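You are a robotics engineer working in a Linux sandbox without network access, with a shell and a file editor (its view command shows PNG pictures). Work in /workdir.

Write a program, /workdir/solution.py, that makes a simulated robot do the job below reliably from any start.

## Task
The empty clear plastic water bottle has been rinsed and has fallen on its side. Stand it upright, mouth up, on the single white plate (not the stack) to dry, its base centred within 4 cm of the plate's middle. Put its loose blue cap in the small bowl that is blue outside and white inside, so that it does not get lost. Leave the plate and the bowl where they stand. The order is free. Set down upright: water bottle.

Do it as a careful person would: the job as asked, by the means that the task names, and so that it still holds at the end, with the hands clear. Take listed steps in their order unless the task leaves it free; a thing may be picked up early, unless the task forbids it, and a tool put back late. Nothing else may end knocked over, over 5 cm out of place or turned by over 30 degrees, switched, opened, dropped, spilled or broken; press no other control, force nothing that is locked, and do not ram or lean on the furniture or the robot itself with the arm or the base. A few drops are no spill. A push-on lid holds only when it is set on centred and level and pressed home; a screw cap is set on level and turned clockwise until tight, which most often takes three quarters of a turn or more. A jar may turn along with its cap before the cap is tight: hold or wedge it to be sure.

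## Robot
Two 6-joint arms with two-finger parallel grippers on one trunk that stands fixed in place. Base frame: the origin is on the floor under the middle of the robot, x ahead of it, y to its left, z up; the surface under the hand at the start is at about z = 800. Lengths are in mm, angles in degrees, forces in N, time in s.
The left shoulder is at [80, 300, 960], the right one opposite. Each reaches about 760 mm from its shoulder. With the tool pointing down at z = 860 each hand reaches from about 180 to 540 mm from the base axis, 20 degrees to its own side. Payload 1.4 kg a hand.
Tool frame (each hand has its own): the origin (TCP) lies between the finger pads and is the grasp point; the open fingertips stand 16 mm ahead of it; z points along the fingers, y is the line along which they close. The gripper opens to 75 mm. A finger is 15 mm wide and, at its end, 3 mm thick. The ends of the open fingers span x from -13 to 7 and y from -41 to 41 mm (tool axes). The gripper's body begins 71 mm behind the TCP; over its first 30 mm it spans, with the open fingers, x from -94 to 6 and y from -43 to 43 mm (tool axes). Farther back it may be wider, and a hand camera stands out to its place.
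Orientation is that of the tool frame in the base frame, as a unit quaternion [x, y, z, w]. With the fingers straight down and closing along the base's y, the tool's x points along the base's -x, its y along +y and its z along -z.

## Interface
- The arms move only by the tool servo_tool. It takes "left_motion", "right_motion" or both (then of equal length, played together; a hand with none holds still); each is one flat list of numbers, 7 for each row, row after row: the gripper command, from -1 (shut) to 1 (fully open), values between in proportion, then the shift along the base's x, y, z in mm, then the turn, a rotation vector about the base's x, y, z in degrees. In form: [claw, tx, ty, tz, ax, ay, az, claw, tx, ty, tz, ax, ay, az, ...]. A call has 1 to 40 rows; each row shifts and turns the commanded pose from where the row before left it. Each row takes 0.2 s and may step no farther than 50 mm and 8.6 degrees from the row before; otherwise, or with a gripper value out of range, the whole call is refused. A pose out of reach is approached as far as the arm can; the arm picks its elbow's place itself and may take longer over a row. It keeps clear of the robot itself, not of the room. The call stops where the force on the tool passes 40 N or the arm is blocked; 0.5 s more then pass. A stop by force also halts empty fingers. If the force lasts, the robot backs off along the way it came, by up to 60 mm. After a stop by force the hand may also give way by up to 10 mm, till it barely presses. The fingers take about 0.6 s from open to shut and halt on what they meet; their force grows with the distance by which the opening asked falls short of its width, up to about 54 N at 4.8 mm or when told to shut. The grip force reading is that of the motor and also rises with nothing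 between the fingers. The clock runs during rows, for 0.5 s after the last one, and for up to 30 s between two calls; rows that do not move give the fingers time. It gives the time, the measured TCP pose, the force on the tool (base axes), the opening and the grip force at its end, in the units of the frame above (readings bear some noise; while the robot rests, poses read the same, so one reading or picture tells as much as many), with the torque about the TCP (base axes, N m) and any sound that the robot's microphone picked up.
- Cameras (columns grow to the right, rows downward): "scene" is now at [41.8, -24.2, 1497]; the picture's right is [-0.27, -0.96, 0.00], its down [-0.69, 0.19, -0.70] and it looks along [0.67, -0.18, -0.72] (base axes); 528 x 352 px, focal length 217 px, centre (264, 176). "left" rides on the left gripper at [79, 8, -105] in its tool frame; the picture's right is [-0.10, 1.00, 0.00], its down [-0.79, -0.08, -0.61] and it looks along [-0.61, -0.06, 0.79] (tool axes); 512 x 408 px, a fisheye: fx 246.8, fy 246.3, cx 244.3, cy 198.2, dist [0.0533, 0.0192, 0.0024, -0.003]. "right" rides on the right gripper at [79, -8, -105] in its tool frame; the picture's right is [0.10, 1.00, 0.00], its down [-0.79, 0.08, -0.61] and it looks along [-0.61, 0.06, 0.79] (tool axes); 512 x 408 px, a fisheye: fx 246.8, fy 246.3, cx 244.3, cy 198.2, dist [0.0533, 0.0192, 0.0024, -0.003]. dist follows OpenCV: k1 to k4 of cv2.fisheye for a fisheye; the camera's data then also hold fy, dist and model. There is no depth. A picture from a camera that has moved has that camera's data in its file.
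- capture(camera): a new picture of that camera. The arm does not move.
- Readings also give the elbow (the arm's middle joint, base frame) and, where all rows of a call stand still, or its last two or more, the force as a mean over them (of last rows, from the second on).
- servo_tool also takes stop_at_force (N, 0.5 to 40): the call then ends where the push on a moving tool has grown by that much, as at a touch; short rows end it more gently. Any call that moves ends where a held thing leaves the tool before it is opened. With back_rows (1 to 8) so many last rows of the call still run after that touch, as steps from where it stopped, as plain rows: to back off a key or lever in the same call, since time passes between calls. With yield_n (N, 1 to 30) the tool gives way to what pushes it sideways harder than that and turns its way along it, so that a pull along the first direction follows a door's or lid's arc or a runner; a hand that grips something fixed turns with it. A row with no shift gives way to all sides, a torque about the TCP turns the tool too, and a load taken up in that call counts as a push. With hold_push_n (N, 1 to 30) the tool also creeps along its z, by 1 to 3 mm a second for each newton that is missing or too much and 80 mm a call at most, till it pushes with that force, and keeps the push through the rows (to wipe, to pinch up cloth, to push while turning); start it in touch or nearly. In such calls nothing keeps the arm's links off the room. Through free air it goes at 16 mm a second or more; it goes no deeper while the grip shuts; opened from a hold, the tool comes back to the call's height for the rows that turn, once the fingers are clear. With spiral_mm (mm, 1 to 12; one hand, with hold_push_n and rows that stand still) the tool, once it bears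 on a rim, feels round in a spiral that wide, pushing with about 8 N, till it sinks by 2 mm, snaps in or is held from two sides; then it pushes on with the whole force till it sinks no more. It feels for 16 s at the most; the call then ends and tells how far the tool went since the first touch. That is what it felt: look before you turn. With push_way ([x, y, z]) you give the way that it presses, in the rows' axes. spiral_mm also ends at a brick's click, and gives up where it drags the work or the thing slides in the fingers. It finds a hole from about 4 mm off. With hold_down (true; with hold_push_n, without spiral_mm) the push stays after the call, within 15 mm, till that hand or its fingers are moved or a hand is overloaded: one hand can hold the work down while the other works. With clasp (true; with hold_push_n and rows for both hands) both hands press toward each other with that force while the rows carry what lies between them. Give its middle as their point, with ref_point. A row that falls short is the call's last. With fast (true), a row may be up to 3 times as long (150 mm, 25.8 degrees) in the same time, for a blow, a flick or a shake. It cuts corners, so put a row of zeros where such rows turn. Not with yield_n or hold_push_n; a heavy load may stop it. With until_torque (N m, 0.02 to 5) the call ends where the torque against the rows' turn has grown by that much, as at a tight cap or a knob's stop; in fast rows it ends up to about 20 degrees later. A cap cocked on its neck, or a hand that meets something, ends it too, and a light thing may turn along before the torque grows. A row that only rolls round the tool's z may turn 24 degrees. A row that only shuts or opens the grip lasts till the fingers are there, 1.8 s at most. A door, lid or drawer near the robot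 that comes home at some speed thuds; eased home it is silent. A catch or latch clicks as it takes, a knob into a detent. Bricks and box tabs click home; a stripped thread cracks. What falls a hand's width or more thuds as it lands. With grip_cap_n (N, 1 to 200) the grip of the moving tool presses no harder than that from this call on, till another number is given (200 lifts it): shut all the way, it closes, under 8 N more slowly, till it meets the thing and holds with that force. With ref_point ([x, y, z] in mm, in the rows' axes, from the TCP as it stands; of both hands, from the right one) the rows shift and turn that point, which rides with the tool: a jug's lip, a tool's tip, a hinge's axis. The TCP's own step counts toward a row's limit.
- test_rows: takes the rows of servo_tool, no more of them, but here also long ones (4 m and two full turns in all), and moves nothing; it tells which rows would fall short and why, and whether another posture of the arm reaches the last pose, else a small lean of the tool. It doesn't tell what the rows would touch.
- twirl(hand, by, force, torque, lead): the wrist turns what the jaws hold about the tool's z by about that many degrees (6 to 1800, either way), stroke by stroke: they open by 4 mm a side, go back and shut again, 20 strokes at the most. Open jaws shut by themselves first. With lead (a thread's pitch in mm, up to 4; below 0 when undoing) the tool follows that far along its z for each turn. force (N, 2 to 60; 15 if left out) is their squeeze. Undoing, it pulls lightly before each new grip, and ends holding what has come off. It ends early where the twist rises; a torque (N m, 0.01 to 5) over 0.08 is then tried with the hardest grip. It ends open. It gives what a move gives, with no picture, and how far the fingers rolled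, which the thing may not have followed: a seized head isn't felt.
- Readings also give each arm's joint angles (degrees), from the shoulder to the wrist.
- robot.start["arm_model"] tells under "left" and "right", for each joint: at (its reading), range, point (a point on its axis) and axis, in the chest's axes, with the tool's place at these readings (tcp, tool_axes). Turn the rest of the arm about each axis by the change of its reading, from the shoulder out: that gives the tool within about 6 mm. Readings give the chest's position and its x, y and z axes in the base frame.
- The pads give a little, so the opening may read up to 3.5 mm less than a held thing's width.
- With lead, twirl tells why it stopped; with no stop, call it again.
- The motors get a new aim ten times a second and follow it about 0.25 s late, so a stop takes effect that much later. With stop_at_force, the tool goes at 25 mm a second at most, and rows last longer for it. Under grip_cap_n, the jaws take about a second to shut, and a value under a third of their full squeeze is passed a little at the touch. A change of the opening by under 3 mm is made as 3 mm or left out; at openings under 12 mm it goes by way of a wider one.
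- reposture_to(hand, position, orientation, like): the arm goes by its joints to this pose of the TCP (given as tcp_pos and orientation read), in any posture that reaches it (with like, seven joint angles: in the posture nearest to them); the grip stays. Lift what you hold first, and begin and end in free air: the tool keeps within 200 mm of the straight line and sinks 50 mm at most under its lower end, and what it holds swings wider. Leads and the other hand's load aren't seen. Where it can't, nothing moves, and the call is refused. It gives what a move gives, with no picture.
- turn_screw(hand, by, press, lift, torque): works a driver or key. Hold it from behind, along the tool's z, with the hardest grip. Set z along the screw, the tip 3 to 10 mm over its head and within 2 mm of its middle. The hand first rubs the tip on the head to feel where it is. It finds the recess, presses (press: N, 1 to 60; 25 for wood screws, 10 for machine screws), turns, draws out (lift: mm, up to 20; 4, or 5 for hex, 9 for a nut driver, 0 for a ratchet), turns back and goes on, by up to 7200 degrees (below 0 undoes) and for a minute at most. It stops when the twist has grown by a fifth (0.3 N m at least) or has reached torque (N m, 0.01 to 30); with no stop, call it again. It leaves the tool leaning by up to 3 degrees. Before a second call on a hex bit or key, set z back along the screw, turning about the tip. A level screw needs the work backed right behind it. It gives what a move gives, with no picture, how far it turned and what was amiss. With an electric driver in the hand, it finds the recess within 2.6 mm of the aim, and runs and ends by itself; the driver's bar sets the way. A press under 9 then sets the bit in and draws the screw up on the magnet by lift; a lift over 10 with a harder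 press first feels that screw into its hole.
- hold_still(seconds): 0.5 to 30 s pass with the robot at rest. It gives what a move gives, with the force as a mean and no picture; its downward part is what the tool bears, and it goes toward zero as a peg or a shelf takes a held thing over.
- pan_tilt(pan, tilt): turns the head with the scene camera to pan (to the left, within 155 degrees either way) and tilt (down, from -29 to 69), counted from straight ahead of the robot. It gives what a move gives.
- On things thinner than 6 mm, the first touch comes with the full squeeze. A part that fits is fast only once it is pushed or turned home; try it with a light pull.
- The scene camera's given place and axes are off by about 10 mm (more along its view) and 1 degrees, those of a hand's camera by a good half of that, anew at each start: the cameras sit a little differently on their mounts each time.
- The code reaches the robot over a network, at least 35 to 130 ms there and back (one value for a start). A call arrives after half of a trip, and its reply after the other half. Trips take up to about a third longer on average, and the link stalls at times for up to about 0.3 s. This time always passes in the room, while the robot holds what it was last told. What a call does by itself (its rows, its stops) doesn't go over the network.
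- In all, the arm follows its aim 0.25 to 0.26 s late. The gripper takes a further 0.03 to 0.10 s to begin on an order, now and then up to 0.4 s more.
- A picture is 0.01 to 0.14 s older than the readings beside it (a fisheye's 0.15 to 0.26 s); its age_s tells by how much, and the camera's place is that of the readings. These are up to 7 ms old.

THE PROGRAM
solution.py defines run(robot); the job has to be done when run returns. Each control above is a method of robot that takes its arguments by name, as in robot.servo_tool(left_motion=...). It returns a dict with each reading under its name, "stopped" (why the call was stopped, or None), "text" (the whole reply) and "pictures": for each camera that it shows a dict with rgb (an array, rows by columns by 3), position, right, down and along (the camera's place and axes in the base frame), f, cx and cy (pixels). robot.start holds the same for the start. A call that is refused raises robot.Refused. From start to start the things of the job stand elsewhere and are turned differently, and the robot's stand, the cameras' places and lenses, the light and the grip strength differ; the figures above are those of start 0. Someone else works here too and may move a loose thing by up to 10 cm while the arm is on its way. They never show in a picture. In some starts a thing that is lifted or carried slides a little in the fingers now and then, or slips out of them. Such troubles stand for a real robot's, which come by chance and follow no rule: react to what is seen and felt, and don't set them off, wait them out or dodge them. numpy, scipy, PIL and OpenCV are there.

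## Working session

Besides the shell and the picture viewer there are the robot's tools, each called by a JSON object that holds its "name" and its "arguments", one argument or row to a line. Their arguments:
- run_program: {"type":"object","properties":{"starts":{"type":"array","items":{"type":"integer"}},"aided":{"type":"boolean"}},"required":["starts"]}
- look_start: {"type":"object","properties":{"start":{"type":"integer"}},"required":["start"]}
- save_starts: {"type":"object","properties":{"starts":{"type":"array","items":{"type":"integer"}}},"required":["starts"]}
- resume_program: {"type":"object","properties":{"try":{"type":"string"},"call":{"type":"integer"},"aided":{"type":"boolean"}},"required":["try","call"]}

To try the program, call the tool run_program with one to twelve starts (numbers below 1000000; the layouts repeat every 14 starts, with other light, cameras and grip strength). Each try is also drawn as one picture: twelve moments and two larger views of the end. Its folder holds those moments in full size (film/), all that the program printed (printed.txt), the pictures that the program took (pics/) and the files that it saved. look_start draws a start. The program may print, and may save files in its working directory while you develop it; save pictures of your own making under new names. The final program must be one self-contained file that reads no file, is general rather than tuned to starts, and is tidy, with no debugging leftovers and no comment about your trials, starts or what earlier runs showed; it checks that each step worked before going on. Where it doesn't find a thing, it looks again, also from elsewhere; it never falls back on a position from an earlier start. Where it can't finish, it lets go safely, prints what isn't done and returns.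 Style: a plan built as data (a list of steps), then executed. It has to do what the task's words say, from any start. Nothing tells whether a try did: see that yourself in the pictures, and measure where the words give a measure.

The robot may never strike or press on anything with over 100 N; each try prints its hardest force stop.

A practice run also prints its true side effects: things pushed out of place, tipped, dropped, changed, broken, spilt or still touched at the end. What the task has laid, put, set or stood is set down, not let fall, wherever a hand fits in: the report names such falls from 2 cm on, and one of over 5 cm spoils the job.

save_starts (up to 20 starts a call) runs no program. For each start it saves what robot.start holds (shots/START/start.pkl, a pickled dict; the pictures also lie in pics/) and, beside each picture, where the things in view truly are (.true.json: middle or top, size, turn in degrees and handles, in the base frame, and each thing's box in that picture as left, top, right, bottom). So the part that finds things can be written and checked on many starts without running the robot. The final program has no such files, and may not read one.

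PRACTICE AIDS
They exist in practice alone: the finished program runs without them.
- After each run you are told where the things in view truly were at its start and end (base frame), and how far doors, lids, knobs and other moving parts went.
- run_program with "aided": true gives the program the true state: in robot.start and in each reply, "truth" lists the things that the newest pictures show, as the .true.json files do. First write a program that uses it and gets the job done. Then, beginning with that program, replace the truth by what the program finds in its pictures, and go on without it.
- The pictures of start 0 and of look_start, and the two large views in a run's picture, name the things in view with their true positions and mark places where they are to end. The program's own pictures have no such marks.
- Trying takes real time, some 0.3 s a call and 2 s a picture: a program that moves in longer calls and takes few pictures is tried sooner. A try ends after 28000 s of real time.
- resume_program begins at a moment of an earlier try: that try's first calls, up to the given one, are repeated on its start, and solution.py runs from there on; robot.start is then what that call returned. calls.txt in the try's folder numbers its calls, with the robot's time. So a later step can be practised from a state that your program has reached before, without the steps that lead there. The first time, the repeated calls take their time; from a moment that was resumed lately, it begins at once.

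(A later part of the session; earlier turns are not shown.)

```bash
cd /workdir && cat build.sh && wc -l parts/*.py && cat parts/a0_const.py parts/a_geom.py parts/b_see.py
```

```text
cd /workdir/parts; cat a0_const.py a_geom.py b_see.py c_kin.py d_arm.py e_job.py f_steps.py > ../clean.py
if [ "$1" = final ]; then cp ../clean.py ../solution.py; else cat ../clean.py z_dev.py > ../solution.py; fi
   37 parts/a0_const.py
  165 parts/a_geom.py
  291 parts/b_see.py
   51 parts/c_kin.py
  198 parts/d_arm.py
   76 parts/e_job.py
  264 parts/f_steps.py
   83 parts/x_exp1.py
   67 parts/x_exp2.py
   73 parts/z_dev.py
 1305 total
"""Stand the fallen water bottle on the single plate and put its cap in the blue bowl.

The head camera tells roughly where things are; the hand cameras measure them, and check each result.
Lengths are in mm and angles in degrees, in the base frame unless a tool frame is named.
"""
from collections import namedtuple
from contextlib import suppress
from copy import copy
from functools import partial

import cv2
import numpy as np
from scipy.spatial.transform import Rotation

UP = np.array([0.0, 0.0, 1.0])
COUNTER = 800.0
WORK_AREA = ((290, 720), (-620, 430))

# The things. A dish's profile is its height over the counter by the distance from its middle.
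PLATE_RADIUS, PLATE_RIM, PLATE_FLOOR = 99.3, 19.0, 6.0
BOWL_RADIUS, BOWL_RIM, BOWL_FLOOR = 59.2, 57.0, 7.5
PLATE_PROFILE = ((55, PLATE_RADIUS), (PLATE_FLOOR, PLATE_RIM))
BOWL_PROFILE = ((24, 42, BOWL_RADIUS), (BOWL_FLOOR, 25, BOWL_RIM))
CAP_RADIUS, CAP_HEIGHT = 15.2, 12.2
BOTTLE_RADIUS, NECK_RADIUS = 32.7, 15.4
# Heights along the bottle, from the middle of its label.
BASE, LABEL_BAND, LABEL_LINE, GRIP_HEIGHT, NECK_RING, MOUTH = -89.0, -22.5, 24.6, 22.0, 111.5, 124.0

# The hand, in its tool frame; y counts from a finger's inner face.
FINGER_OUTLINE = ((-38, 0, -30), (-6.6, 0, 15.2), (3.8, 0.5, 16.6), (5, 2.5, 15.6), (5, 7.8, -12), (5, 23, -48))
FINGER_HULL = (*FINGER_OUTLINE, (-7, 3, 15), (5, 5, 2), (-22, 4, -8), (5, 15, -30), (-52, 4, -48), (5, 25, -70))
HAND_BOXES = (((-94, -45, 6), (-45, 0, 45), (-71, -110, -150)),
              ((55, 100), (-25, 25), (-90, -135)),
              ((-90, 0), (-45, 45), (-195, -240)))
OPEN, CAP_OPENING, CAP_RELEASE = 75.0, 54.0, 39.0
CAP_GAPS, BOTTLE_GAPS = (26, 35), (54, 68)
CAP_SQUEEZE, BOTTLE_SQUEEZE = 12.0, 8.0


# ---------------------------------------------------------------- geometry

def unit(v):
    v = np.asarray(v, float)
    return v / np.maximum(np.linalg.norm(v, axis=-1, keepdims=True), 1e-9)


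def turn(degrees):
    """Rotation matrix of a rotation vector given in degrees."""
    return Rotation.from_rotvec(np.radians(degrees)).as_matrix()


def turn_of(matrix):
    """Rotation vector, in degrees, of a rotation matrix."""
    return np.degrees(Rotation.from_matrix(matrix).as_rotvec())


def heading(degrees):
    """Level unit vector(s) at that angle from the base's x."""
    a = np.radians(degrees)
    return np.stack([np.cos(a), np.sin(a), np.zeros_like(a)], -1)


def angle_between(a, b):
    return float(np.degrees(np.arccos(np.clip(unit(a) @ unit(b), -1, 1))))


def level_gap(a, b):
    """Distance between two points as seen from above."""
    return float(np.linalg.norm((a - b)[:2]))


def swing_onto(a, b):
    """The smallest rotation that turns the direction a onto b."""
    return turn(unit(np.cross(a, b)) * angle_between(a, b))


def pointing(yaw, lean):
    """Orientation of a tool that points down, leaning towards the heading yaw."""
    return turn(UP * yaw) @ turn([0, -lean, 0]) @ np.diag([-1.0, 1.0, -1.0])


def placed(points, pos, rot):
    """Tool-frame points at many poses: (..., count, 3)."""
    return pos[..., None, :] + points @ np.swapaxes(rot, -1, -2)


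def lattice(xs, ys, zs):
    return np.stack(np.meshgrid(xs, ys, zs), -1).reshape(-1, 3)


def circle(centre, axis, radius, count):
    """Points anticlockwise round each axis: (..., 3) gives (..., count, 3)."""
    centre, axis = np.broadcast_arrays(np.asarray(centre, float), unit(axis))
    u = unit(np.cross(axis, np.where(np.abs(axis[..., 2:]) < 0.7, UP, [1.0, 0.0, 0.0])))
    v = np.cross(axis, u)
    a = np.linspace(0, 2 * np.pi, count, endpoint=False)[:, None]
    return centre[..., None, :] + radius * (np.cos(a) * u[..., None, :] + np.sin(a) * v[..., None, :])


def climb(score, start, spread, rounds=12, count=250):
    """Maximise a vectorised score by the cross-entropy method; gives (best, its score)."""
    rng = np.random.default_rng(0)
    mean = best = np.asarray(start, float)
    cov = np.diag(np.square(np.asarray(spread, float)))
    for _ in range(rounds):
        tries = np.vstack([best, rng.multivariate_normal(mean, cov, count)])
        values = score(tries)
        order = np.argsort(-values)[:count // 8]
        best, top = tries[order[0]], float(values[order[0]])
        steps = tries[order] - mean
        cov = 0.25 * cov + 0.75 * steps.T @ steps / len(steps)
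        mean = tries[order].mean(0)
    return best, top


def disc(radius):
    return cv2.getStructuringElement(cv2.MORPH_ELLIPSE, (2 * radius + 1, 2 * radius + 1))


class View:
    """One picture with its camera, and the maps of lightness and blueness made from it."""

    def __init__(self, picture):
        self.rgb = np.asarray(picture["rgb"], np.float32)
        self.pos = np.asarray(picture["position"], float)
        self.axes = np.column_stack([picture["right"], picture["down"], picture["along"]])
        self.focal = np.array([picture["f"], picture.get("fy", picture["f"])])
        self.centre = np.array([picture["cx"], picture["cy"]])
        self.dist = picture["dist"] if picture.get("model") == "fisheye" else None
        self.maps = {}
        self.hidden = np.zeros(self.rgb.shape[:2], np.uint8)

    def carried(self, pos, rot):
        moved = copy(self)
        moved.pos, moved.axes = pos + rot @ self.pos, rot @ self.axes
        return moved

    def seen_from(self, pos, rot):
        return self.carried(-rot.T @ pos, rot.T)

    def pixels(self, points):
        p = (np.asarray(points, float) - self.pos) @ self.axes
        if self.dist is None:
            return self.centre + self.focal * p[..., :2] / np.maximum(p[..., 2:], 1.0)
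        r = np.linalg.norm(p[..., :2], axis=-1, keepdims=True) + 1e-9
        t = np.minimum(np.arctan2(r, p[..., 2:]), 1.5)
        return self.centre + self.focal * p[..., :2] / r * t * np.polyval([*self.dist[::-1], 1], t * t)

    def rays(self, uv):
        flat = (uv - self.centre) / self.focal
        r = np.linalg.norm(flat, axis=-1, keepdims=True) + 1e-9
        t = np.linspace(0, 1.5, 300)
        t = np.arctan(r) if self.dist is None else np.interp(r, t * np.polyval([*self.dist[::-1], 1], t * t), t)
        return np.concatenate([flat / r * np.sin(t), np.cos(t)], -1) @ self.axes.T

    def hide(self, points):
        """Leave out the part of the picture that the hull of these points covers."""
        cv2.fillConvexPoly(self.hidden, cv2.convexHull(np.round(self.pixels(points)).astype(np.int32)), 1)

    def shows(self, uv):
        rows, cols = self.hidden.shape
        spot = np.clip(uv, 2, [cols - 3, rows - 3])
        shown = (spot == uv).all(-1) & (self.hidden[spot[..., 1].astype(int), spot[..., 0].astype(int)] == 0)
        return shown if self.dist is None else shown & (np.linalg.norm(uv - self.centre, axis=-1) < 275)

    def map(self, kind, blur):
        """'light' and 'blue' are logarithmic, 'tint' is linear blue, 'ink' is near 1 within blur pixels of blue print."""
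        if (kind, blur) not in self.maps:
            if kind == "ink":
                blue = self.map("blue", 0.7)
                lines = cv2.morphologyEx(blue, cv2.MORPH_TOPHAT, disc(5))
                ink = np.clip(np.maximum((lines - 0.03) / 0.12, (blue - 0.3) / 0.2), 0, 1)
                made = cv2.GaussianBlur(cv2.dilate(ink, disc(int(blur))), (0, 0), 0.5 + blur / 2)
            elif kind == "tint":
                soft = cv2.GaussianBlur(self.rgb, (0, 0), blur) + 12
                made = (soft[..., 2] - soft[..., 0] * np.median(soft[..., 2] / soft[..., 0])) / np.median(soft)
            else:
                soft = cv2.GaussianBlur(self.rgb, (0, 0), blur) + 12
                made = np.log(soft.mean(2) if kind == "light" else soft[..., 2] / soft[..., 0])
                made -= np.median(made)
            self.maps[kind, blur] = made
        return self.maps[kind, blur]

    def read(self, kind, uv, blur=0.7):
        """A map's values at these pixels."""
        flat = np.asarray(uv, np.float32).reshape(-1, 2)
        padded = np.pad(flat, ((0, 1024 - len(flat) % 1024), (0, 0))).reshape(-1, 1024, 2)
        values = cv2.remap(self.map(kind, blur), padded, None, cv2.INTER_LINEAR, borderMode=cv2.BORDER_REPLICATE)
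        return values.ravel()[:len(flat)].reshape(np.shape(uv)[:-1])

    def outline(self, loop):
        """Pixels of a closed curve and the outward normals there."""
        uv = self.pixels(loop)
        along = unit(np.roll(uv, -1, -2) - np.roll(uv, 1, -2))
        normal = along[..., ::-1] * [1, -1]
        side = ((uv - uv.mean(-2, keepdims=True)) * normal).sum((-1, -2), keepdims=True)
        return uv, normal * np.sign(side)

    def step(self, kind, uv, normal, blur):
        """How much the map falls across these pixels along the normals."""
        reach = (0.6 + blur) * normal
        return self.read(kind, uv - reach, blur) - self.read(kind, uv + reach, blur)


# ---------------------------------------------------------------- finding things

class Found:
    """A round thing: its middle (a dish's: that of its rim; the bottle's: that of its label) and axis."""

    def __init__(self, centre, axis=UP, score=0.0):
        self.centre, self.axis, self.score = np.asarray(centre, float), unit(axis), score

    def at(self, height):
        return self.centre + height * self.axis

    def carried(self, pos, rot):
        return Found(pos + rot @ self.centre, rot @ self.axis, self.score)

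    def hull(self):
        """Points round the bottle, if this is it."""
        return np.vstack([circle(self.at(height), self.axis, radius, 10) for height, radius in
                          ((BASE, BOTTLE_RADIUS), (BASE / 2, BOTTLE_RADIUS), (0, BOTTLE_RADIUS),
                           (50, BOTTLE_RADIUS), (MOUTH, NECK_RADIUS))])

    def seen_from(self, pos, rot):
        return self.carried(-rot.T @ pos, rot.T)


def rim_score(view, centre, axis, radius, blur):
    """How well a white dish's rim runs along this circle, from -1 to 1."""
    uv, normal = view.outline(circle(centre, axis, radius, 64))
    light = np.tanh(view.step("light", uv, normal, blur) / 0.2)
    warm = np.tanh(-view.step("blue", uv, normal, blur) / 0.08)
    edge = 0.65 * np.maximum(light, -0.5 * light) + 0.35 * warm
    shown = view.shows(uv)
    return (edge * shown).sum(-1) / np.maximum(shown.sum(-1), 32)


def plate_score(view, centre, axis, blur):
    """The rim, and an even, pale face within it."""
    face = view.pixels(np.concatenate([circle(centre, axis, r, 10) for r in (45, 80)], -2))
    shown = view.shows(face)
    light, blue = view.read("light", face, 1.6), view.read("blue", face, 1.6)
    white = np.quantile(light, 0.7, -1, keepdims=True)
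    even = (np.abs(light - white) < 0.2) & (np.abs(blue - np.median(blue, -1, keepdims=True)) < 0.04) & (blue < 0.03)
    even = (even * shown).sum(-1) / np.maximum(shown.sum(-1), 8)
    return rim_score(view, centre, axis, PLATE_RADIUS, blur) + 0.4 * (np.minimum(even / 0.7, 1) - 1)


def bowl_score(view, centre, axis, blur):
    """The rim, and blue on the part of the outer wall that faces the camera."""
    wall = circle(centre - 12 * axis, axis, BOWL_RADIUS - 3, 16)
    facing = (unit(wall - centre[..., None, :] - 2 * axis[..., None, :]) * unit(view.pos - wall)).sum(-1) > 0.1
    uv = view.pixels(wall)
    facing &= view.shows(uv)
    inside = view.read("blue", view.pixels(circle(centre, axis, 40, 8)), blur)
    blue = np.tanh((view.read("blue", uv, blur) - np.median(inside, -1, keepdims=True)) / 0.3)
    outside = ((blue * facing).sum(-1) + 0.7) / (facing.sum(-1) + 1)
    return rim_score(view, centre, axis, BOWL_RADIUS, blur) + 0.6 * (outside - 1)


def cap_score(view, centre, axis, blur):
    """Blue that ends all along the cap's silhouette."""
    loop = circle(centre, axis, CAP_RADIUS, 32)
    near = ((loop - centre[..., None, :]) * (view.pos - loop)).sum(-1, keepdims=True) > 0
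    top = axis * np.sign(((view.pos - centre) * axis).sum(-1, keepdims=True)) * CAP_HEIGHT / 2
    uv = view.pixels(loop + np.where(near, -1, 1) * top[..., None, :])
    edge = np.tanh(view.step("tint", uv, view.outline(loop)[1], blur) / 0.4)
    core = np.tanh(np.median(view.read("blue", view.pixels(circle(centre, axis, 7, 5)), blur), -1) / 0.4)
    shown = view.shows(uv)
    return 0.75 * (edge * shown).sum(-1) / np.maximum(shown.sum(-1), 20) + 0.25 * core


class Barrel:
    """The wall of the bottle in many trial poses, as one camera sees it; angle 0 faces the camera."""

    def __init__(self, view, centre, axis):
        self.view, self.centre, self.axis = view, centre, axis
        sight = view.pos - centre
        self.distance = np.linalg.norm(sight, axis=-1, keepdims=True)
        self.ahead = (sight * axis).sum(-1, keepdims=True)
        front = sight - self.ahead * axis
        self.reach = np.maximum(np.linalg.norm(front, axis=-1, keepdims=True), BOTTLE_RADIUS + 5)
        self.limb = np.arccos(BOTTLE_RADIUS / self.reach)
        self.front = unit(front)
        self.side = np.cross(axis, self.front)

    def points(self, height, angle, radius=BOTTLE_RADIUS):
        height, angle = np.asarray(height, float)[..., None], angle[..., None]
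        out = np.cos(angle) * self.front[:, None] + np.sin(angle) * self.side[:, None]
        return self.centre[:, None] + height * self.axis[:, None] + radius * out

    def pixels(self, *place):
        return self.view.pixels(self.points(*place))


def rough_bottle_score(view, centre, axis, blur):
    """Blue near the label's borders and the neck's ring, a pale label, and no blue between them."""
    wall = Barrel(view, centre, axis)
    arc = wall.limb * np.linspace(-0.75, 0.75, 5)
    band, line = (view.read("ink", wall.pixels(height, arc), blur).mean(-1) for height in (LABEL_BAND, LABEL_LINE))
    neck = wall.pixels(NECK_RING, arc, NECK_RADIUS)
    ring = np.where(view.shows(neck), view.read("ink", neck, blur + 1), 0.5).mean(-1)
    face = wall.pixels([6, 2, 4, 2, 6], arc)
    pale = (np.clip(0.5 + view.read("light", face) / 0.5, 0, 1)
            * np.clip(1 - view.read("blue", face) / 0.12, 0, 1)).mean(-1)
    clear = np.concatenate([wall.pixels([-45, -60, -50, -60, -45], arc), wall.pixels([45, 60, 70, 60, 45], arc, 22),
                            wall.pixels([112, 130, 138, 130, 112], 1.8 * arc, 30)], 1)
    clear = 1 - view.read("ink", clear, 1).mean(-1)
    return ((band + 0.1) * (line + 0.2) * (ring + 0.15) * (pale + 0.05) * clear ** 3) ** 0.5


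def bottle_score(view, centre, axis, blur):
    """The label's two blue borders and its sides, and the blue ring on the neck."""
    wall = Barrel(view, centre, axis)
    pixel = wall.distance / view.focal[0]
    gap = (1.2 + 1.4 * blur) * pixel * np.minimum(wall.distance / wall.reach, 2)
    full = np.clip(0.22 / pixel / max(blur, 0.9), 0.07, 0.3)

    def border(height, half, angle):
        """How much bluer a band is than what lies below it and above it, where it shows."""
        uv = [wall.pixels(height + way * (gap + half), angle) for way in (0, -1, 1)]
        on, below, above = (view.read("blue", u, blur) for u in uv)
        return (np.tanh((on - other) / full) * view.shows(uv[0]) for other in (below, above))

    near, far = wall.limb * np.linspace(-0.85, 0.85, 14), np.pi + (np.pi - wall.limb) * np.linspace(-0.6, 0.6, 6)
    below, above = border(LABEL_BAND, 1.0, near)
    score = (0.75 * below + 0.45 * np.maximum(above, 0)).mean(-1)
    score += np.minimum(*border(LABEL_LINE, 0.0, near)).mean(-1)
    for height, way in ((LABEL_BAND, -1), (LABEL_LINE, 1)):
        open_end = np.clip((way * (wall.ahead - height) / wall.reach)[:, 0] / 0.15, 0, 1)
        score += 0.3 * open_end * np.minimum(*border(height, 0.5, far)).mean(-1)
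    for way in (-1, 1):
        uv = wall.pixels(np.linspace(LABEL_BAND + 4, LABEL_LINE - 3, 6), way * wall.limb)
        normal = unit(uv[:, -1:] - uv[:, :1])[..., ::-1] * [1, -1]
        edge = np.abs(view.step("light", uv, normal, blur)) + 0.5 * np.abs(view.step("blue", uv, normal, blur))
        score += 0.4 * np.tanh(edge / 0.3).mean(-1)
    uv, normal = view.outline(circle(centre + NECK_RING * axis, axis, NECK_RADIUS, 20))
    on, out, within = (view.read("blue", uv + way * (1.5 + 1.4 * blur) * normal, blur) for way in (0, 1, -1))
    ring = 0.7 * np.tanh((on - out) / full) + 0.5 * np.tanh((on - within) / full)
    return (score + (ring * view.shows(uv)).mean(-1)) / 3


def refine(view, score, guess, shift, lean=0.0, blurs=(3.0, 1.6, 0.7), count=200, rounds=8):
    """Fit a thing near a guess; shift (mm) and lean (degrees) tell how far off that may be."""
    across = circle([0, 0, 0], guess.axis, 1.0, 4)[:2]
    doubt = np.maximum([*np.broadcast_to(shift, 3), lean, lean], 1e-3)
    best, spread = np.zeros(5), doubt

    def poses(x):
        return guess.centre + x[..., :3], unit(guess.axis + np.radians(x[..., 3:]) @ across)

    for blur in blurs:
        best, _ = climb(lambda x: score(view, *poses(x), blur) - 0.003 * np.square(x / doubt).sum(-1),
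                        best, spread, rounds, count)
        spread = np.minimum(doubt, spread * 0.4)
    return Found(*poses(best), float(score(view, *poses(best[None]), blurs[-1])[0]))


def spots(view, height, spacing, near=None, within=0.0):
    """A grid over the counter at that height, as far as the view shows it."""
    grid = lattice(*(np.arange(low, high, spacing) for low, high in WORK_AREA), [float(height)])
    if near is not None:
        grid = grid[np.linalg.norm((grid - near)[:, :2], axis=1) < within]
    return grid[view.shows(view.pixels(grid))]


def peaks(view, score, centres, axes, blur, count):
    """The best of these poses that lie apart from each other."""
    values = np.concatenate([score(view, centres[i:i + 4000], axes[i:i + 4000], blur)
                             for i in range(0, len(centres), 4000)] or [[]])
    found = []
    while len(found) < count and np.isfinite(values).any():
        i = np.argmax(values)
        found.append(Found(centres[i], axes[i], values[i]))
        values[(np.linalg.norm(centres - centres[i], axis=1) < 22) & (axes @ axes[i] > 0.9)] = -np.inf
    return found


def find_round(score, height, view, near=None, within=0.0):
    """The likeliest places of a dish or the cap at about that height, best first."""
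    grid = spots(view, height, 5, near, within)
    close = view.dist is not None
    rough = peaks(view, score, grid, np.tile(UP, (len(grid), 1)), 3.0 if close else 1.0, 4)
    fits = [refine(view, score, guess, 8, 1) if close else refine(view, score, guess, [4, 4, 3], 0, (0.7,), 80, 5)
            for guess in rough]
    return sorted((fit for fit in fits if abs(fit.centre[2] - height) < 20), key=lambda fit: -fit.score)


def fit_bottle(view, guess, shift, lean):
    """The bottle near a guess. Its score needs the rough and the fine match alike."""
    slack = int(np.clip(0.5 * np.max(shift) * view.focal[0] / np.linalg.norm(guess.centre - view.pos), 1, 6))
    rough = refine(view, rough_bottle_score, guess, shift, lean, (slack, max(slack // 2, 1)), 150, 5)
    fits = [refine(view, bottle_score, start, np.minimum(shift, 5), min(lean, 5), (1.6, 0.7), 200, 8)
            for start in (guess, rough)]
    best = max(fits, key=lambda fit: fit.score)
    best.score *= min(1.0, rough_bottle_score(view, best.centre[None], best.axis[None], 1)[0] / 0.6)
    return best


def find_bottle(view, near=None, within=0.0, lying=True):
    """The likeliest poses of the bottle, best first: upright, or lying where blue print is beside something pale."""
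    upright = spots(view, COUNTER + PLATE_FLOOR - BASE, 5, near, within)
    flat = spots(view, COUNTER + BOTTLE_RADIUS + 6, 7, near, within if lying else 0.0)
    round_ = view.pixels(circle(flat + 15 * UP, UP, 24, 16))
    pale = (view.read("light", round_) > 0) & (view.read("blue", round_) < 0.05)
    flat = flat[(view.read("ink", round_, 2).max(-1) > 0.4) & (pale.sum(-1) >= 3)]
    slopes = np.concatenate([unit(heading(np.arange(0, 360, 7.5)) + slope * UP) for slope in (0.04, -0.2)])
    slack = 1 if view.dist is None else 4
    fits = []
    for grid, axes, count in ((upright, UP[None], 2), (flat, slopes, 5)):
        rough = peaks(view, rough_bottle_score, np.repeat(grid, len(axes), 0), np.tile(axes, (len(grid), 1)), slack, count)
        fits += [fit_bottle(view, guess, 8, 7) for guess in rough]
    return sorted(fits, key=lambda fit: -fit.score)


def follow_label(first, bottle, view):
    """Where a held bottle is in a view, by the print that an earlier view showed on it; all in the tool frame."""
    wall = Barrel(first, bottle.centre[None], bottle.axis[None])
    heights, angles = np.meshgrid(np.linspace(LABEL_BAND - 1, LABEL_LINE + 1, 30), np.linspace(-0.8, 0.8, 24))
    points = wall.points(heights.ravel(), wall.limb * angles.ravel())[0]
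    doubt = np.array([10, 3, 6, 3, 10, 4])

    def pattern(picture, places, blur):
        uv = picture.pixels(places)
        layers = np.stack([picture.read("light", uv, blur) - picture.read("light", uv, 3 * blur),
                           picture.read("blue", uv, blur) - picture.read("blue", uv, 6 * blur)], -2)
        return unit(layers - layers.mean(-1, keepdims=True))

    def match(x, blur):
        now = pattern(view, placed(points, x[:, :3], turn(x[:, 3:])), blur)
        return (now * pattern(first, points, blur)).sum(-1).mean(-1) - 0.01 * np.square(x / doubt).sum(-1)

    fits = []
    for spread in (0.25, 1.0):
        best = np.zeros(6)
        for blur, share in ((5, 1.0), (2.5, 0.4), (1.2, 0.15)):
            best, score = climb(lambda x: match(x, blur), best, spread * share * doubt + 0.3, 6, 160)
        fits.append(Found(bottle.centre, bottle.axis, score).carried(best[:3], turn(best[3:])))
    return max(fits, key=lambda fit: fit.score)


def finger_edges(gap):
    """Points along the silhouette of both fingers, in the tool frame, and its direction at them."""
    corners = np.array(FINGER_OUTLINE) + [0, gap / 2, 0]
    points, along = [], []
    for a, b, count in zip(corners, corners[1:], (12, 3, 3, 8, 8)):
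        points.append(a + (b - a) * (np.arange(count)[:, None] + 0.5) / count)
        along.append(np.tile(unit(b - a), (count, 1)))
    points, along = np.vstack(points), np.vstack(along)
    return np.vstack([points, points * [1, -1, 1]]), np.vstack([along, -along * [1, -1, 1]])


def mount_error(view, gap):
    """How far a hand's camera sits from its given place, from a view (in the tool frame) of its own fingers."""
    points, along = finger_edges(gap)

    def score(shift, blur):
        uv, onward = view.pixels(points - shift[:, None]), view.pixels(points + along - shift[:, None])
        edge = np.tanh(-view.step("light", uv, unit(onward - uv)[..., ::-1] * [1, -1], blur) / 0.3)
        return np.maximum(edge, -0.5 * edge).mean(-1)

    rough, _ = climb(lambda x: score(x, 2.0), np.zeros(3), [6, 6, 7], 8, 400)
    return climb(lambda x: score(x, 0.7), rough, [1.5, 1.5, 1.5], 7)[0]


def hide_hand(view, gap):
    """Mask the hand's own fingers and body in its camera's view (in the tool frame)."""
    finger = np.array([[-8, -1, 17], [6, 4, 17], [6, -1, 17], [7, 10, -12], [7, 26, -48], [7, 26, -72],
                       [-62, -1, -64], [7, -1, -72]]) + [0, gap / 2, 0]
    for part in (finger[:4], finger[[0, 2, 3, 4, 5, 6, 7]]):
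        view.hide(part)
        view.hide(part * [1, -1, 1])
    view.hide([[x, y, z] for x, z in ((7, -60), (-20, -58), (0, -110), (-94, -75)) for y in (-55, 0, 55)])


def room_turn(view, doubt):
    """The small turn of the camera, of about doubt degrees, that makes the room's straight edges plumb and level."""
    grey = np.clip(128 + 80 * view.map("light", 0.7), 0, 255).astype(np.uint8)
    lines = cv2.createLineSegmentDetector(cv2.LSD_REFINE_STD, 1.0, 0.6, 1.0).detect(grey)[0]
    ends = np.zeros((0, 2, 2)) if lines is None else lines.reshape(-1, 2, 2).astype(float)
    length = np.linalg.norm(ends[:, 0] - ends[:, 1], axis=1)
    keep = (length > 14) & view.shows(ends).all(-1) & view.shows(ends.mean(1))
    rays, length = view.rays(ends[keep]), np.minimum(length[keep], 70)
    plane, middle = unit(np.cross(rays[:, 0], rays[:, 1])), unit(rays.sum(1))
    lever = np.sqrt(np.maximum(1 - middle ** 2, 0.05)) * np.radians(0.5 + 18 / length)[:, None]
    best = np.zeros(3)
    for step, width in ((1.1, 1.4), (0.35, 1.0)):
        turns = best + step * lattice(*[np.arange(-7, 8)] * 3)
        misses = (np.abs(np.einsum("nij,mj->nmi", turn(turns), plane)) / lever).min(-1)
        fit = np.exp(-0.5 * (misses / width) ** 2) @ length / 50 - 0.5 * np.square(turns / doubt).sum(-1)
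        best = np.average(turns, 0, np.exp(fit - fit.max()))
    return turn(best)
```

```bash
cd /workdir && cat parts/c_kin.py parts/d_arm.py
```

```text
# ---------------------------------------------------------------- the arms

class Linkage:
    """Closed-form kinematics of one arm. Joints: yaw, shoulder, elbow, pitch, swing, roll (degrees)."""

    LOW = np.array([-100, -40, 26, -79, -79, -110])
    HIGH = np.array([100, 105, 160, 79, 79, 110])

    def __init__(self, model, chest):
        point, axis = np.array(model["point"]) + chest, np.array(model["axis"])
        wrist = point[6] + axis[6] * ((point[5] - point[6]) @ axis[6])
        self.foot = np.array([point[0, 0], point[0, 1], point[1, 2]])
        self.offset = np.linalg.norm(point[1] - self.foot)
        self.upper, self.fore, self.drop = np.linalg.norm(np.diff([*point[[1, 3, 4]], wrist], axis=0), axis=1)
        self.crook = model["at"][3] - angle_between(point[3] - point[1], point[4] - point[3])
        self.wrist = np.array(model["tool_axes"]) @ (wrist - chest - model["tcp"])

    def joints(self, pos, rot):
        wrist = pos + rot @ self.wrist - self.foot
        yaw = np.degrees(np.arctan2(wrist[..., 1], wrist[..., 0]))
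        ahead, side, along = heading(yaw), heading(yaw + 90), rot[..., 2]
        swing = (along * side).sum(-1)
        link = unit(along - swing[..., None] * side)
        end = wrist - self.drop * link
        out, up = (end * ahead).sum(-1) - self.offset, end[..., 2]
        cosine = (out ** 2 + up ** 2 - self.upper ** 2 - self.fore ** 2) / (2 * self.upper * self.fore)
        bend = np.arccos(np.clip(cosine, -1, 1))
        shoulder = np.arctan2(out, up) - np.arctan2(self.fore * np.sin(bend), self.upper + self.fore * np.cos(bend))
        elbow = bend + np.radians(self.crook)
        pitch = np.arctan2((link * ahead).sum(-1), link[..., 2]) % (2 * np.pi) - shoulder - elbow
        level = np.cross(side, link)
        roll = np.arctan2((rot[..., 0] * np.cross(along, level)).sum(-1), (rot[..., 0] * level).sum(-1))
        return np.stack([yaw, *np.degrees([shoulder, elbow, pitch, np.arcsin(np.clip(swing, -1, 1)), roll])], -1)

    def pose(self, joints):
        ahead, side = heading(joints[..., 0]), heading(joints[..., 0] + 90)
        _, shoulder, elbow, pitch, swing, roll = np.radians(np.moveaxis(joints, -1, 0))[..., None]
        upper, fore, link = (np.sin(a) * ahead + np.cos(a) * UP for a in
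                             (shoulder, shoulder + elbow - np.radians(self.crook), shoulder + elbow + pitch))
        along, level = link * np.cos(swing) + side * np.sin(swing), np.cross(side, link)
        across = level * np.cos(roll) + np.cross(along, level) * np.sin(roll)
        rot = np.stack([across, np.cross(along, across), along], -1)
        wrist = self.foot + self.offset * ahead + self.upper * upper + self.fore * fore + self.drop * link
        return wrist - rot @ self.wrist, rot

    def slack(self, pos, rot):
        """Degrees left to the nearest joint's end; below zero where the pose is out of reach."""
        joints = self.joints(pos, rot)
        return np.minimum(joints - self.LOW, self.HIGH - joints).min(-1)


class Setback(Exception):
    """A step did not work, or things are not as they were seen."""


def hand_points(gap):
    """Points on the outside of a hand, in its tool frame."""
    finger = np.array(FINGER_HULL) + [0, gap / 2, 0]
    return np.vstack([finger, finger * [1, -1, 1], *(lattice(*box) for box in HAND_BOXES)])


class Room:
    """Where the things are believed to be, and how much room that leaves."""

    def __init__(self):
        self.plate = self.bowl = self.cap = self.bottle = None

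    def plate_floor(self):
        return np.array([*self.plate.centre[:2], COUNTER + PLATE_FLOOR])

    def clearance(self, points, floor=COUNTER, mind_bottle=True):
        """The least distance of each set of points from the floor, the dishes and the bottle."""
        gaps = [points[..., 2] - floor]
        for dish, profile in ((self.plate, PLATE_PROFILE), (self.bowl, BOWL_PROFILE)):
            if dish:
                out = np.linalg.norm((points - dish.centre)[..., :2], axis=-1)
                beside, above = out - profile[0][-1], points[..., 2] - COUNTER - np.interp(out, *profile)
                gaps.append(np.maximum(beside, above))
        if self.bottle and mind_bottle:
            height = np.clip((points - self.bottle.centre) @ self.bottle.axis, BASE + 15, MOUTH - 25)
            gaps.append(np.linalg.norm(points - self.bottle.at(height[..., None]), axis=-1) - BOTTLE_RADIUS)
        return np.min(gaps, 0).min(-1)


class Arm:
    """One arm with its hand and camera. Poses given to it are true ones: it allows for its skew and its play."""

    PLAY = np.array([0.35, 1.0, 0.65, 0.6, 0.55, 0.4])
    DROOP_LEVER = 270.0
    SHARES = np.linspace(0, 1, 241)[:, None]

    def __init__(self, robot, name, room):
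        self.robot, self.name, self.room, self.readings = robot, name, room, robot.start
        self.linkage = Linkage(robot.start["arm_model"][name], np.array(robot.start["chest position"]))
        self.aim, self.way = self.linkage.joints(*self.reading()), np.zeros(6)
        self.skew, self.claw, self.load = np.eye(3), 1.0, None
        self.mount = mount_error(View(robot.start["pictures"][name]).seen_from(*self.reading()), self.gap())
        self.looked_from = None

    def reading(self):
        return (np.array(self.readings[f"{self.name}_tcp_pos"]),
                Rotation.from_quat(self.readings[f"{self.name}_orientation"]).as_matrix())

    def gap(self):
        return self.readings[f"{self.name}_finger_gap"]

    def true(self, pos, rot):
        """The true pose at a reading. Where the fingers point lower than is read, they also hang lower."""
        true = rot @ self.skew
        return pos - self.DROOP_LEVER * (rot - true)[..., 2, 2, None] * UP, true

    def read(self, pos, rot):
        """The reading at a true pose."""
        read = rot @ self.skew.T
        return pos + self.DROOP_LEVER * (read - rot)[..., 2, 2, None] * UP, read

    def pose(self):
        return self.true(*self.reading())

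    def joints(self, pos, rot):
        return self.linkage.joints(*self.read(pos, rot))

    def slack(self, pos, rot):
        return self.linkage.slack(*self.read(pos, rot))

    def bearing(self, point):
        """Heading from the shoulder to a point."""
        x, y, _ = point - self.linkage.foot
        return np.degrees(np.arctan2(y, x))

    def points(self):
        """The hand and the bottle that it may hold, in the tool frame."""
        return np.vstack([hand_points(self.gap()), *([self.load.hull()] if self.load else [])])

    def facing(self, point, rot, distance):
        """The pose that points at a point from that distance, leaning outwards from rot as far as reach demands."""
        rots = turn(np.arange(0, 50, 1.5)[:, None] * heading(self.bearing(point) - 90)) @ rot
        positions = point - distance * rots[..., 2]
        best = np.argmax(np.minimum(self.slack(positions, rots), 2))
        return positions[best], rots[best]

    def look(self):
        """A view from the hand's camera. The room's edges in it tell the hand's skew, which goes with its posture."""
        pos, rot = self.reading()
        view = View(self.robot.capture(camera=self.name)["pictures"][self.name]).seen_from(pos, rot)
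        view.pos += self.mount
        hide_hand(view, self.gap())
        doubt = 3.5 if self.looked_from is None else min(1.2 + np.linalg.norm(turn_of(rot @ self.looked_from.T)) / 40, 3)
        self.skew = rot.T @ room_turn(view.carried(*self.pose()), doubt) @ rot @ self.skew
        self.looked_from = rot
        return view.carried(*self.pose())

    def play(self, rows, **options):
        """Run rows of shifts and turns with the present grip."""
        for first in range(0, len(rows), 40):
            motion = [float(value) for row in rows[first:first + 40] for value in (self.claw, *row)]
            self.readings = self.robot.servo_tool(**{f"{self.name}_motion": motion}, **options)
            if self.readings["stopped"]:
                self.aim = self.linkage.joints(*self.reading())
                raise Setback(f"the {self.name} arm stopped: {self.readings['stopped']}")

    def grip(self, gap, squeeze=200.0):
        self.claw = gap / (OPEN / 2) - 1
        self.play([np.zeros(6)] * (5 if gap == 0 else 2), grip_cap_n=squeeze)

    def send(self, aims):
        """Command these joint angles one after the other, and come to rest."""
        aims = np.vstack([self.aim, aims])
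        positions, rots = self.linkage.pose(aims)
        rows = []
        for step in np.hstack([np.diff(positions, axis=0), turn_of(rots[1:] @ np.swapaxes(rots[:-1], 1, 2))]):
            parts = int(max(np.linalg.norm(step[:3]) / 48, np.linalg.norm(step[3:]) / 8.4)) + 1
            rows += [step / parts] * parts
        for step in np.diff(aims, axis=0):
            self.way = np.clip(self.way + 2 * step / self.PLAY, -1, 1)
        self.aim = aims[-1]
        self.play(rows + [np.zeros(6)])

    def follow(self, positions, rots, pace, keep_sag):
        """Run along a dense path at about pace mm a row, leading each joint by its play."""
        spin = np.linalg.norm(turn_of(rots[1:] @ np.swapaxes(rots[:-1], 1, 2)), axis=1)
        effort = np.cumsum(np.maximum(np.linalg.norm(np.diff(positions, axis=0), axis=1), 5.5 * spin))
        time = np.linspace(0, 1, int(1.4 * effort[-1] / pace) + 3)[1:]
        picks = np.minimum(np.searchsorted(effort, (3 - 2 * time) * time ** 2 * effort[-1]) + 1, len(effort))
        now, wanted = self.linkage.joints(*self.reading()), self.joints(positions[picks], rots[picks])
        sag, way, aims = self.aim - now - self.way * self.PLAY / 2, self.way, []
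        for before, joints, share in zip([now, *wanted], wanted, time):
            way = np.clip(way + (joints - before) / 0.1, -1, 1)
            aims.append(joints + way * self.PLAY / 2 + sag * (1 if keep_sag else 1 - share))
        self.send(aims)

    def line(self, pos, rot):
        start, start_rot = self.pose()
        return start + self.SHARES * (pos - start), turn(self.SHARES * turn_of(rot @ start_rot.T)) @ start_rot

    def slide(self, pos, rot, pace=15, within=2.0):
        """Go straight to a pose nearby, and correct until the readings agree."""
        for _ in range(3):
            self.follow(*self.line(pos, rot), pace, keep_sag=True)
            miss = np.linalg.norm(self.pose()[0] - pos)
            if miss < within:
                break
        if miss > 15:
            raise Setback(f"the {self.name} hand is held up")

    def travel(self, pos, rot):
        """Go to a pose along the lowest path that is within reach and keeps clear of things."""
        first, last = self.joints(*self.pose()), self.joints(pos, rot)
        swept = self.true(*self.linkage.pose(first + self.SHARES * (last - first)))
        arch = np.sin(np.pi * self.SHARES).clip(0) ** 0.7 * UP
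        paths = [(positions + rise * arch, rots) for rise in (0, 20, 40, 65, 90, 130, 180)
                 for positions, rots in (self.line(pos, rot), swept)]

        def shortfall(path):
            positions, rots = path[0][::6], path[1][::6]
            slack = self.slack(positions, rots)
            room = self.room.clearance(placed(self.points(), positions, rots), COUNTER + 30)
            return max(min(slack[0], slack[-1], 0) - slack.min() - 2, min(room[0], room[-1], 25) - room.min() - 3, 0)

        path = min(paths, key=shortfall)
        if shortfall(path) > 15 or self.slack(pos, rot) < -5 or self.room.clearance(placed(self.points(), pos, rot)) < 5:
            raise Setback(f"the {self.name} arm has no clear way")
        self.follow(*path, 28 if self.claw == -1 else 42, keep_sag=False)

    def touch_down(self, depth):
        """Sink in small steps until the hand lags behind them, then take the push off again."""
        pos, rot = self.linkage.pose(self.aim)
        free, lags = self.aim, 0
        for down in np.arange(4, depth, 4):
            height = self.pose()[0][2]
            self.send([self.linkage.joints(pos - down * UP, rot)])
            free, lags = (free, lags + 1) if height - self.pose()[0][2] < 2 else (self.aim, 0)
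            if lags == 2:
                self.send([free])
                return
        raise Setback(f"the {self.name} hand felt nothing under it")

    def back_off(self, distance):
        """Draw the hand back along its fingers."""
        pos, rot = self.pose()
        self.slide(*self.facing(pos, rot, distance), within=10)

    def park(self):
        side = 1 if self.name == "left" else -1
        pos, rot = np.array([330.0, 435.0 * side, 1000.0]), pointing(22 * side, 15)
        if np.linalg.norm(self.pose()[0] - pos) > 30:
            self.travel(pos, rot)
```

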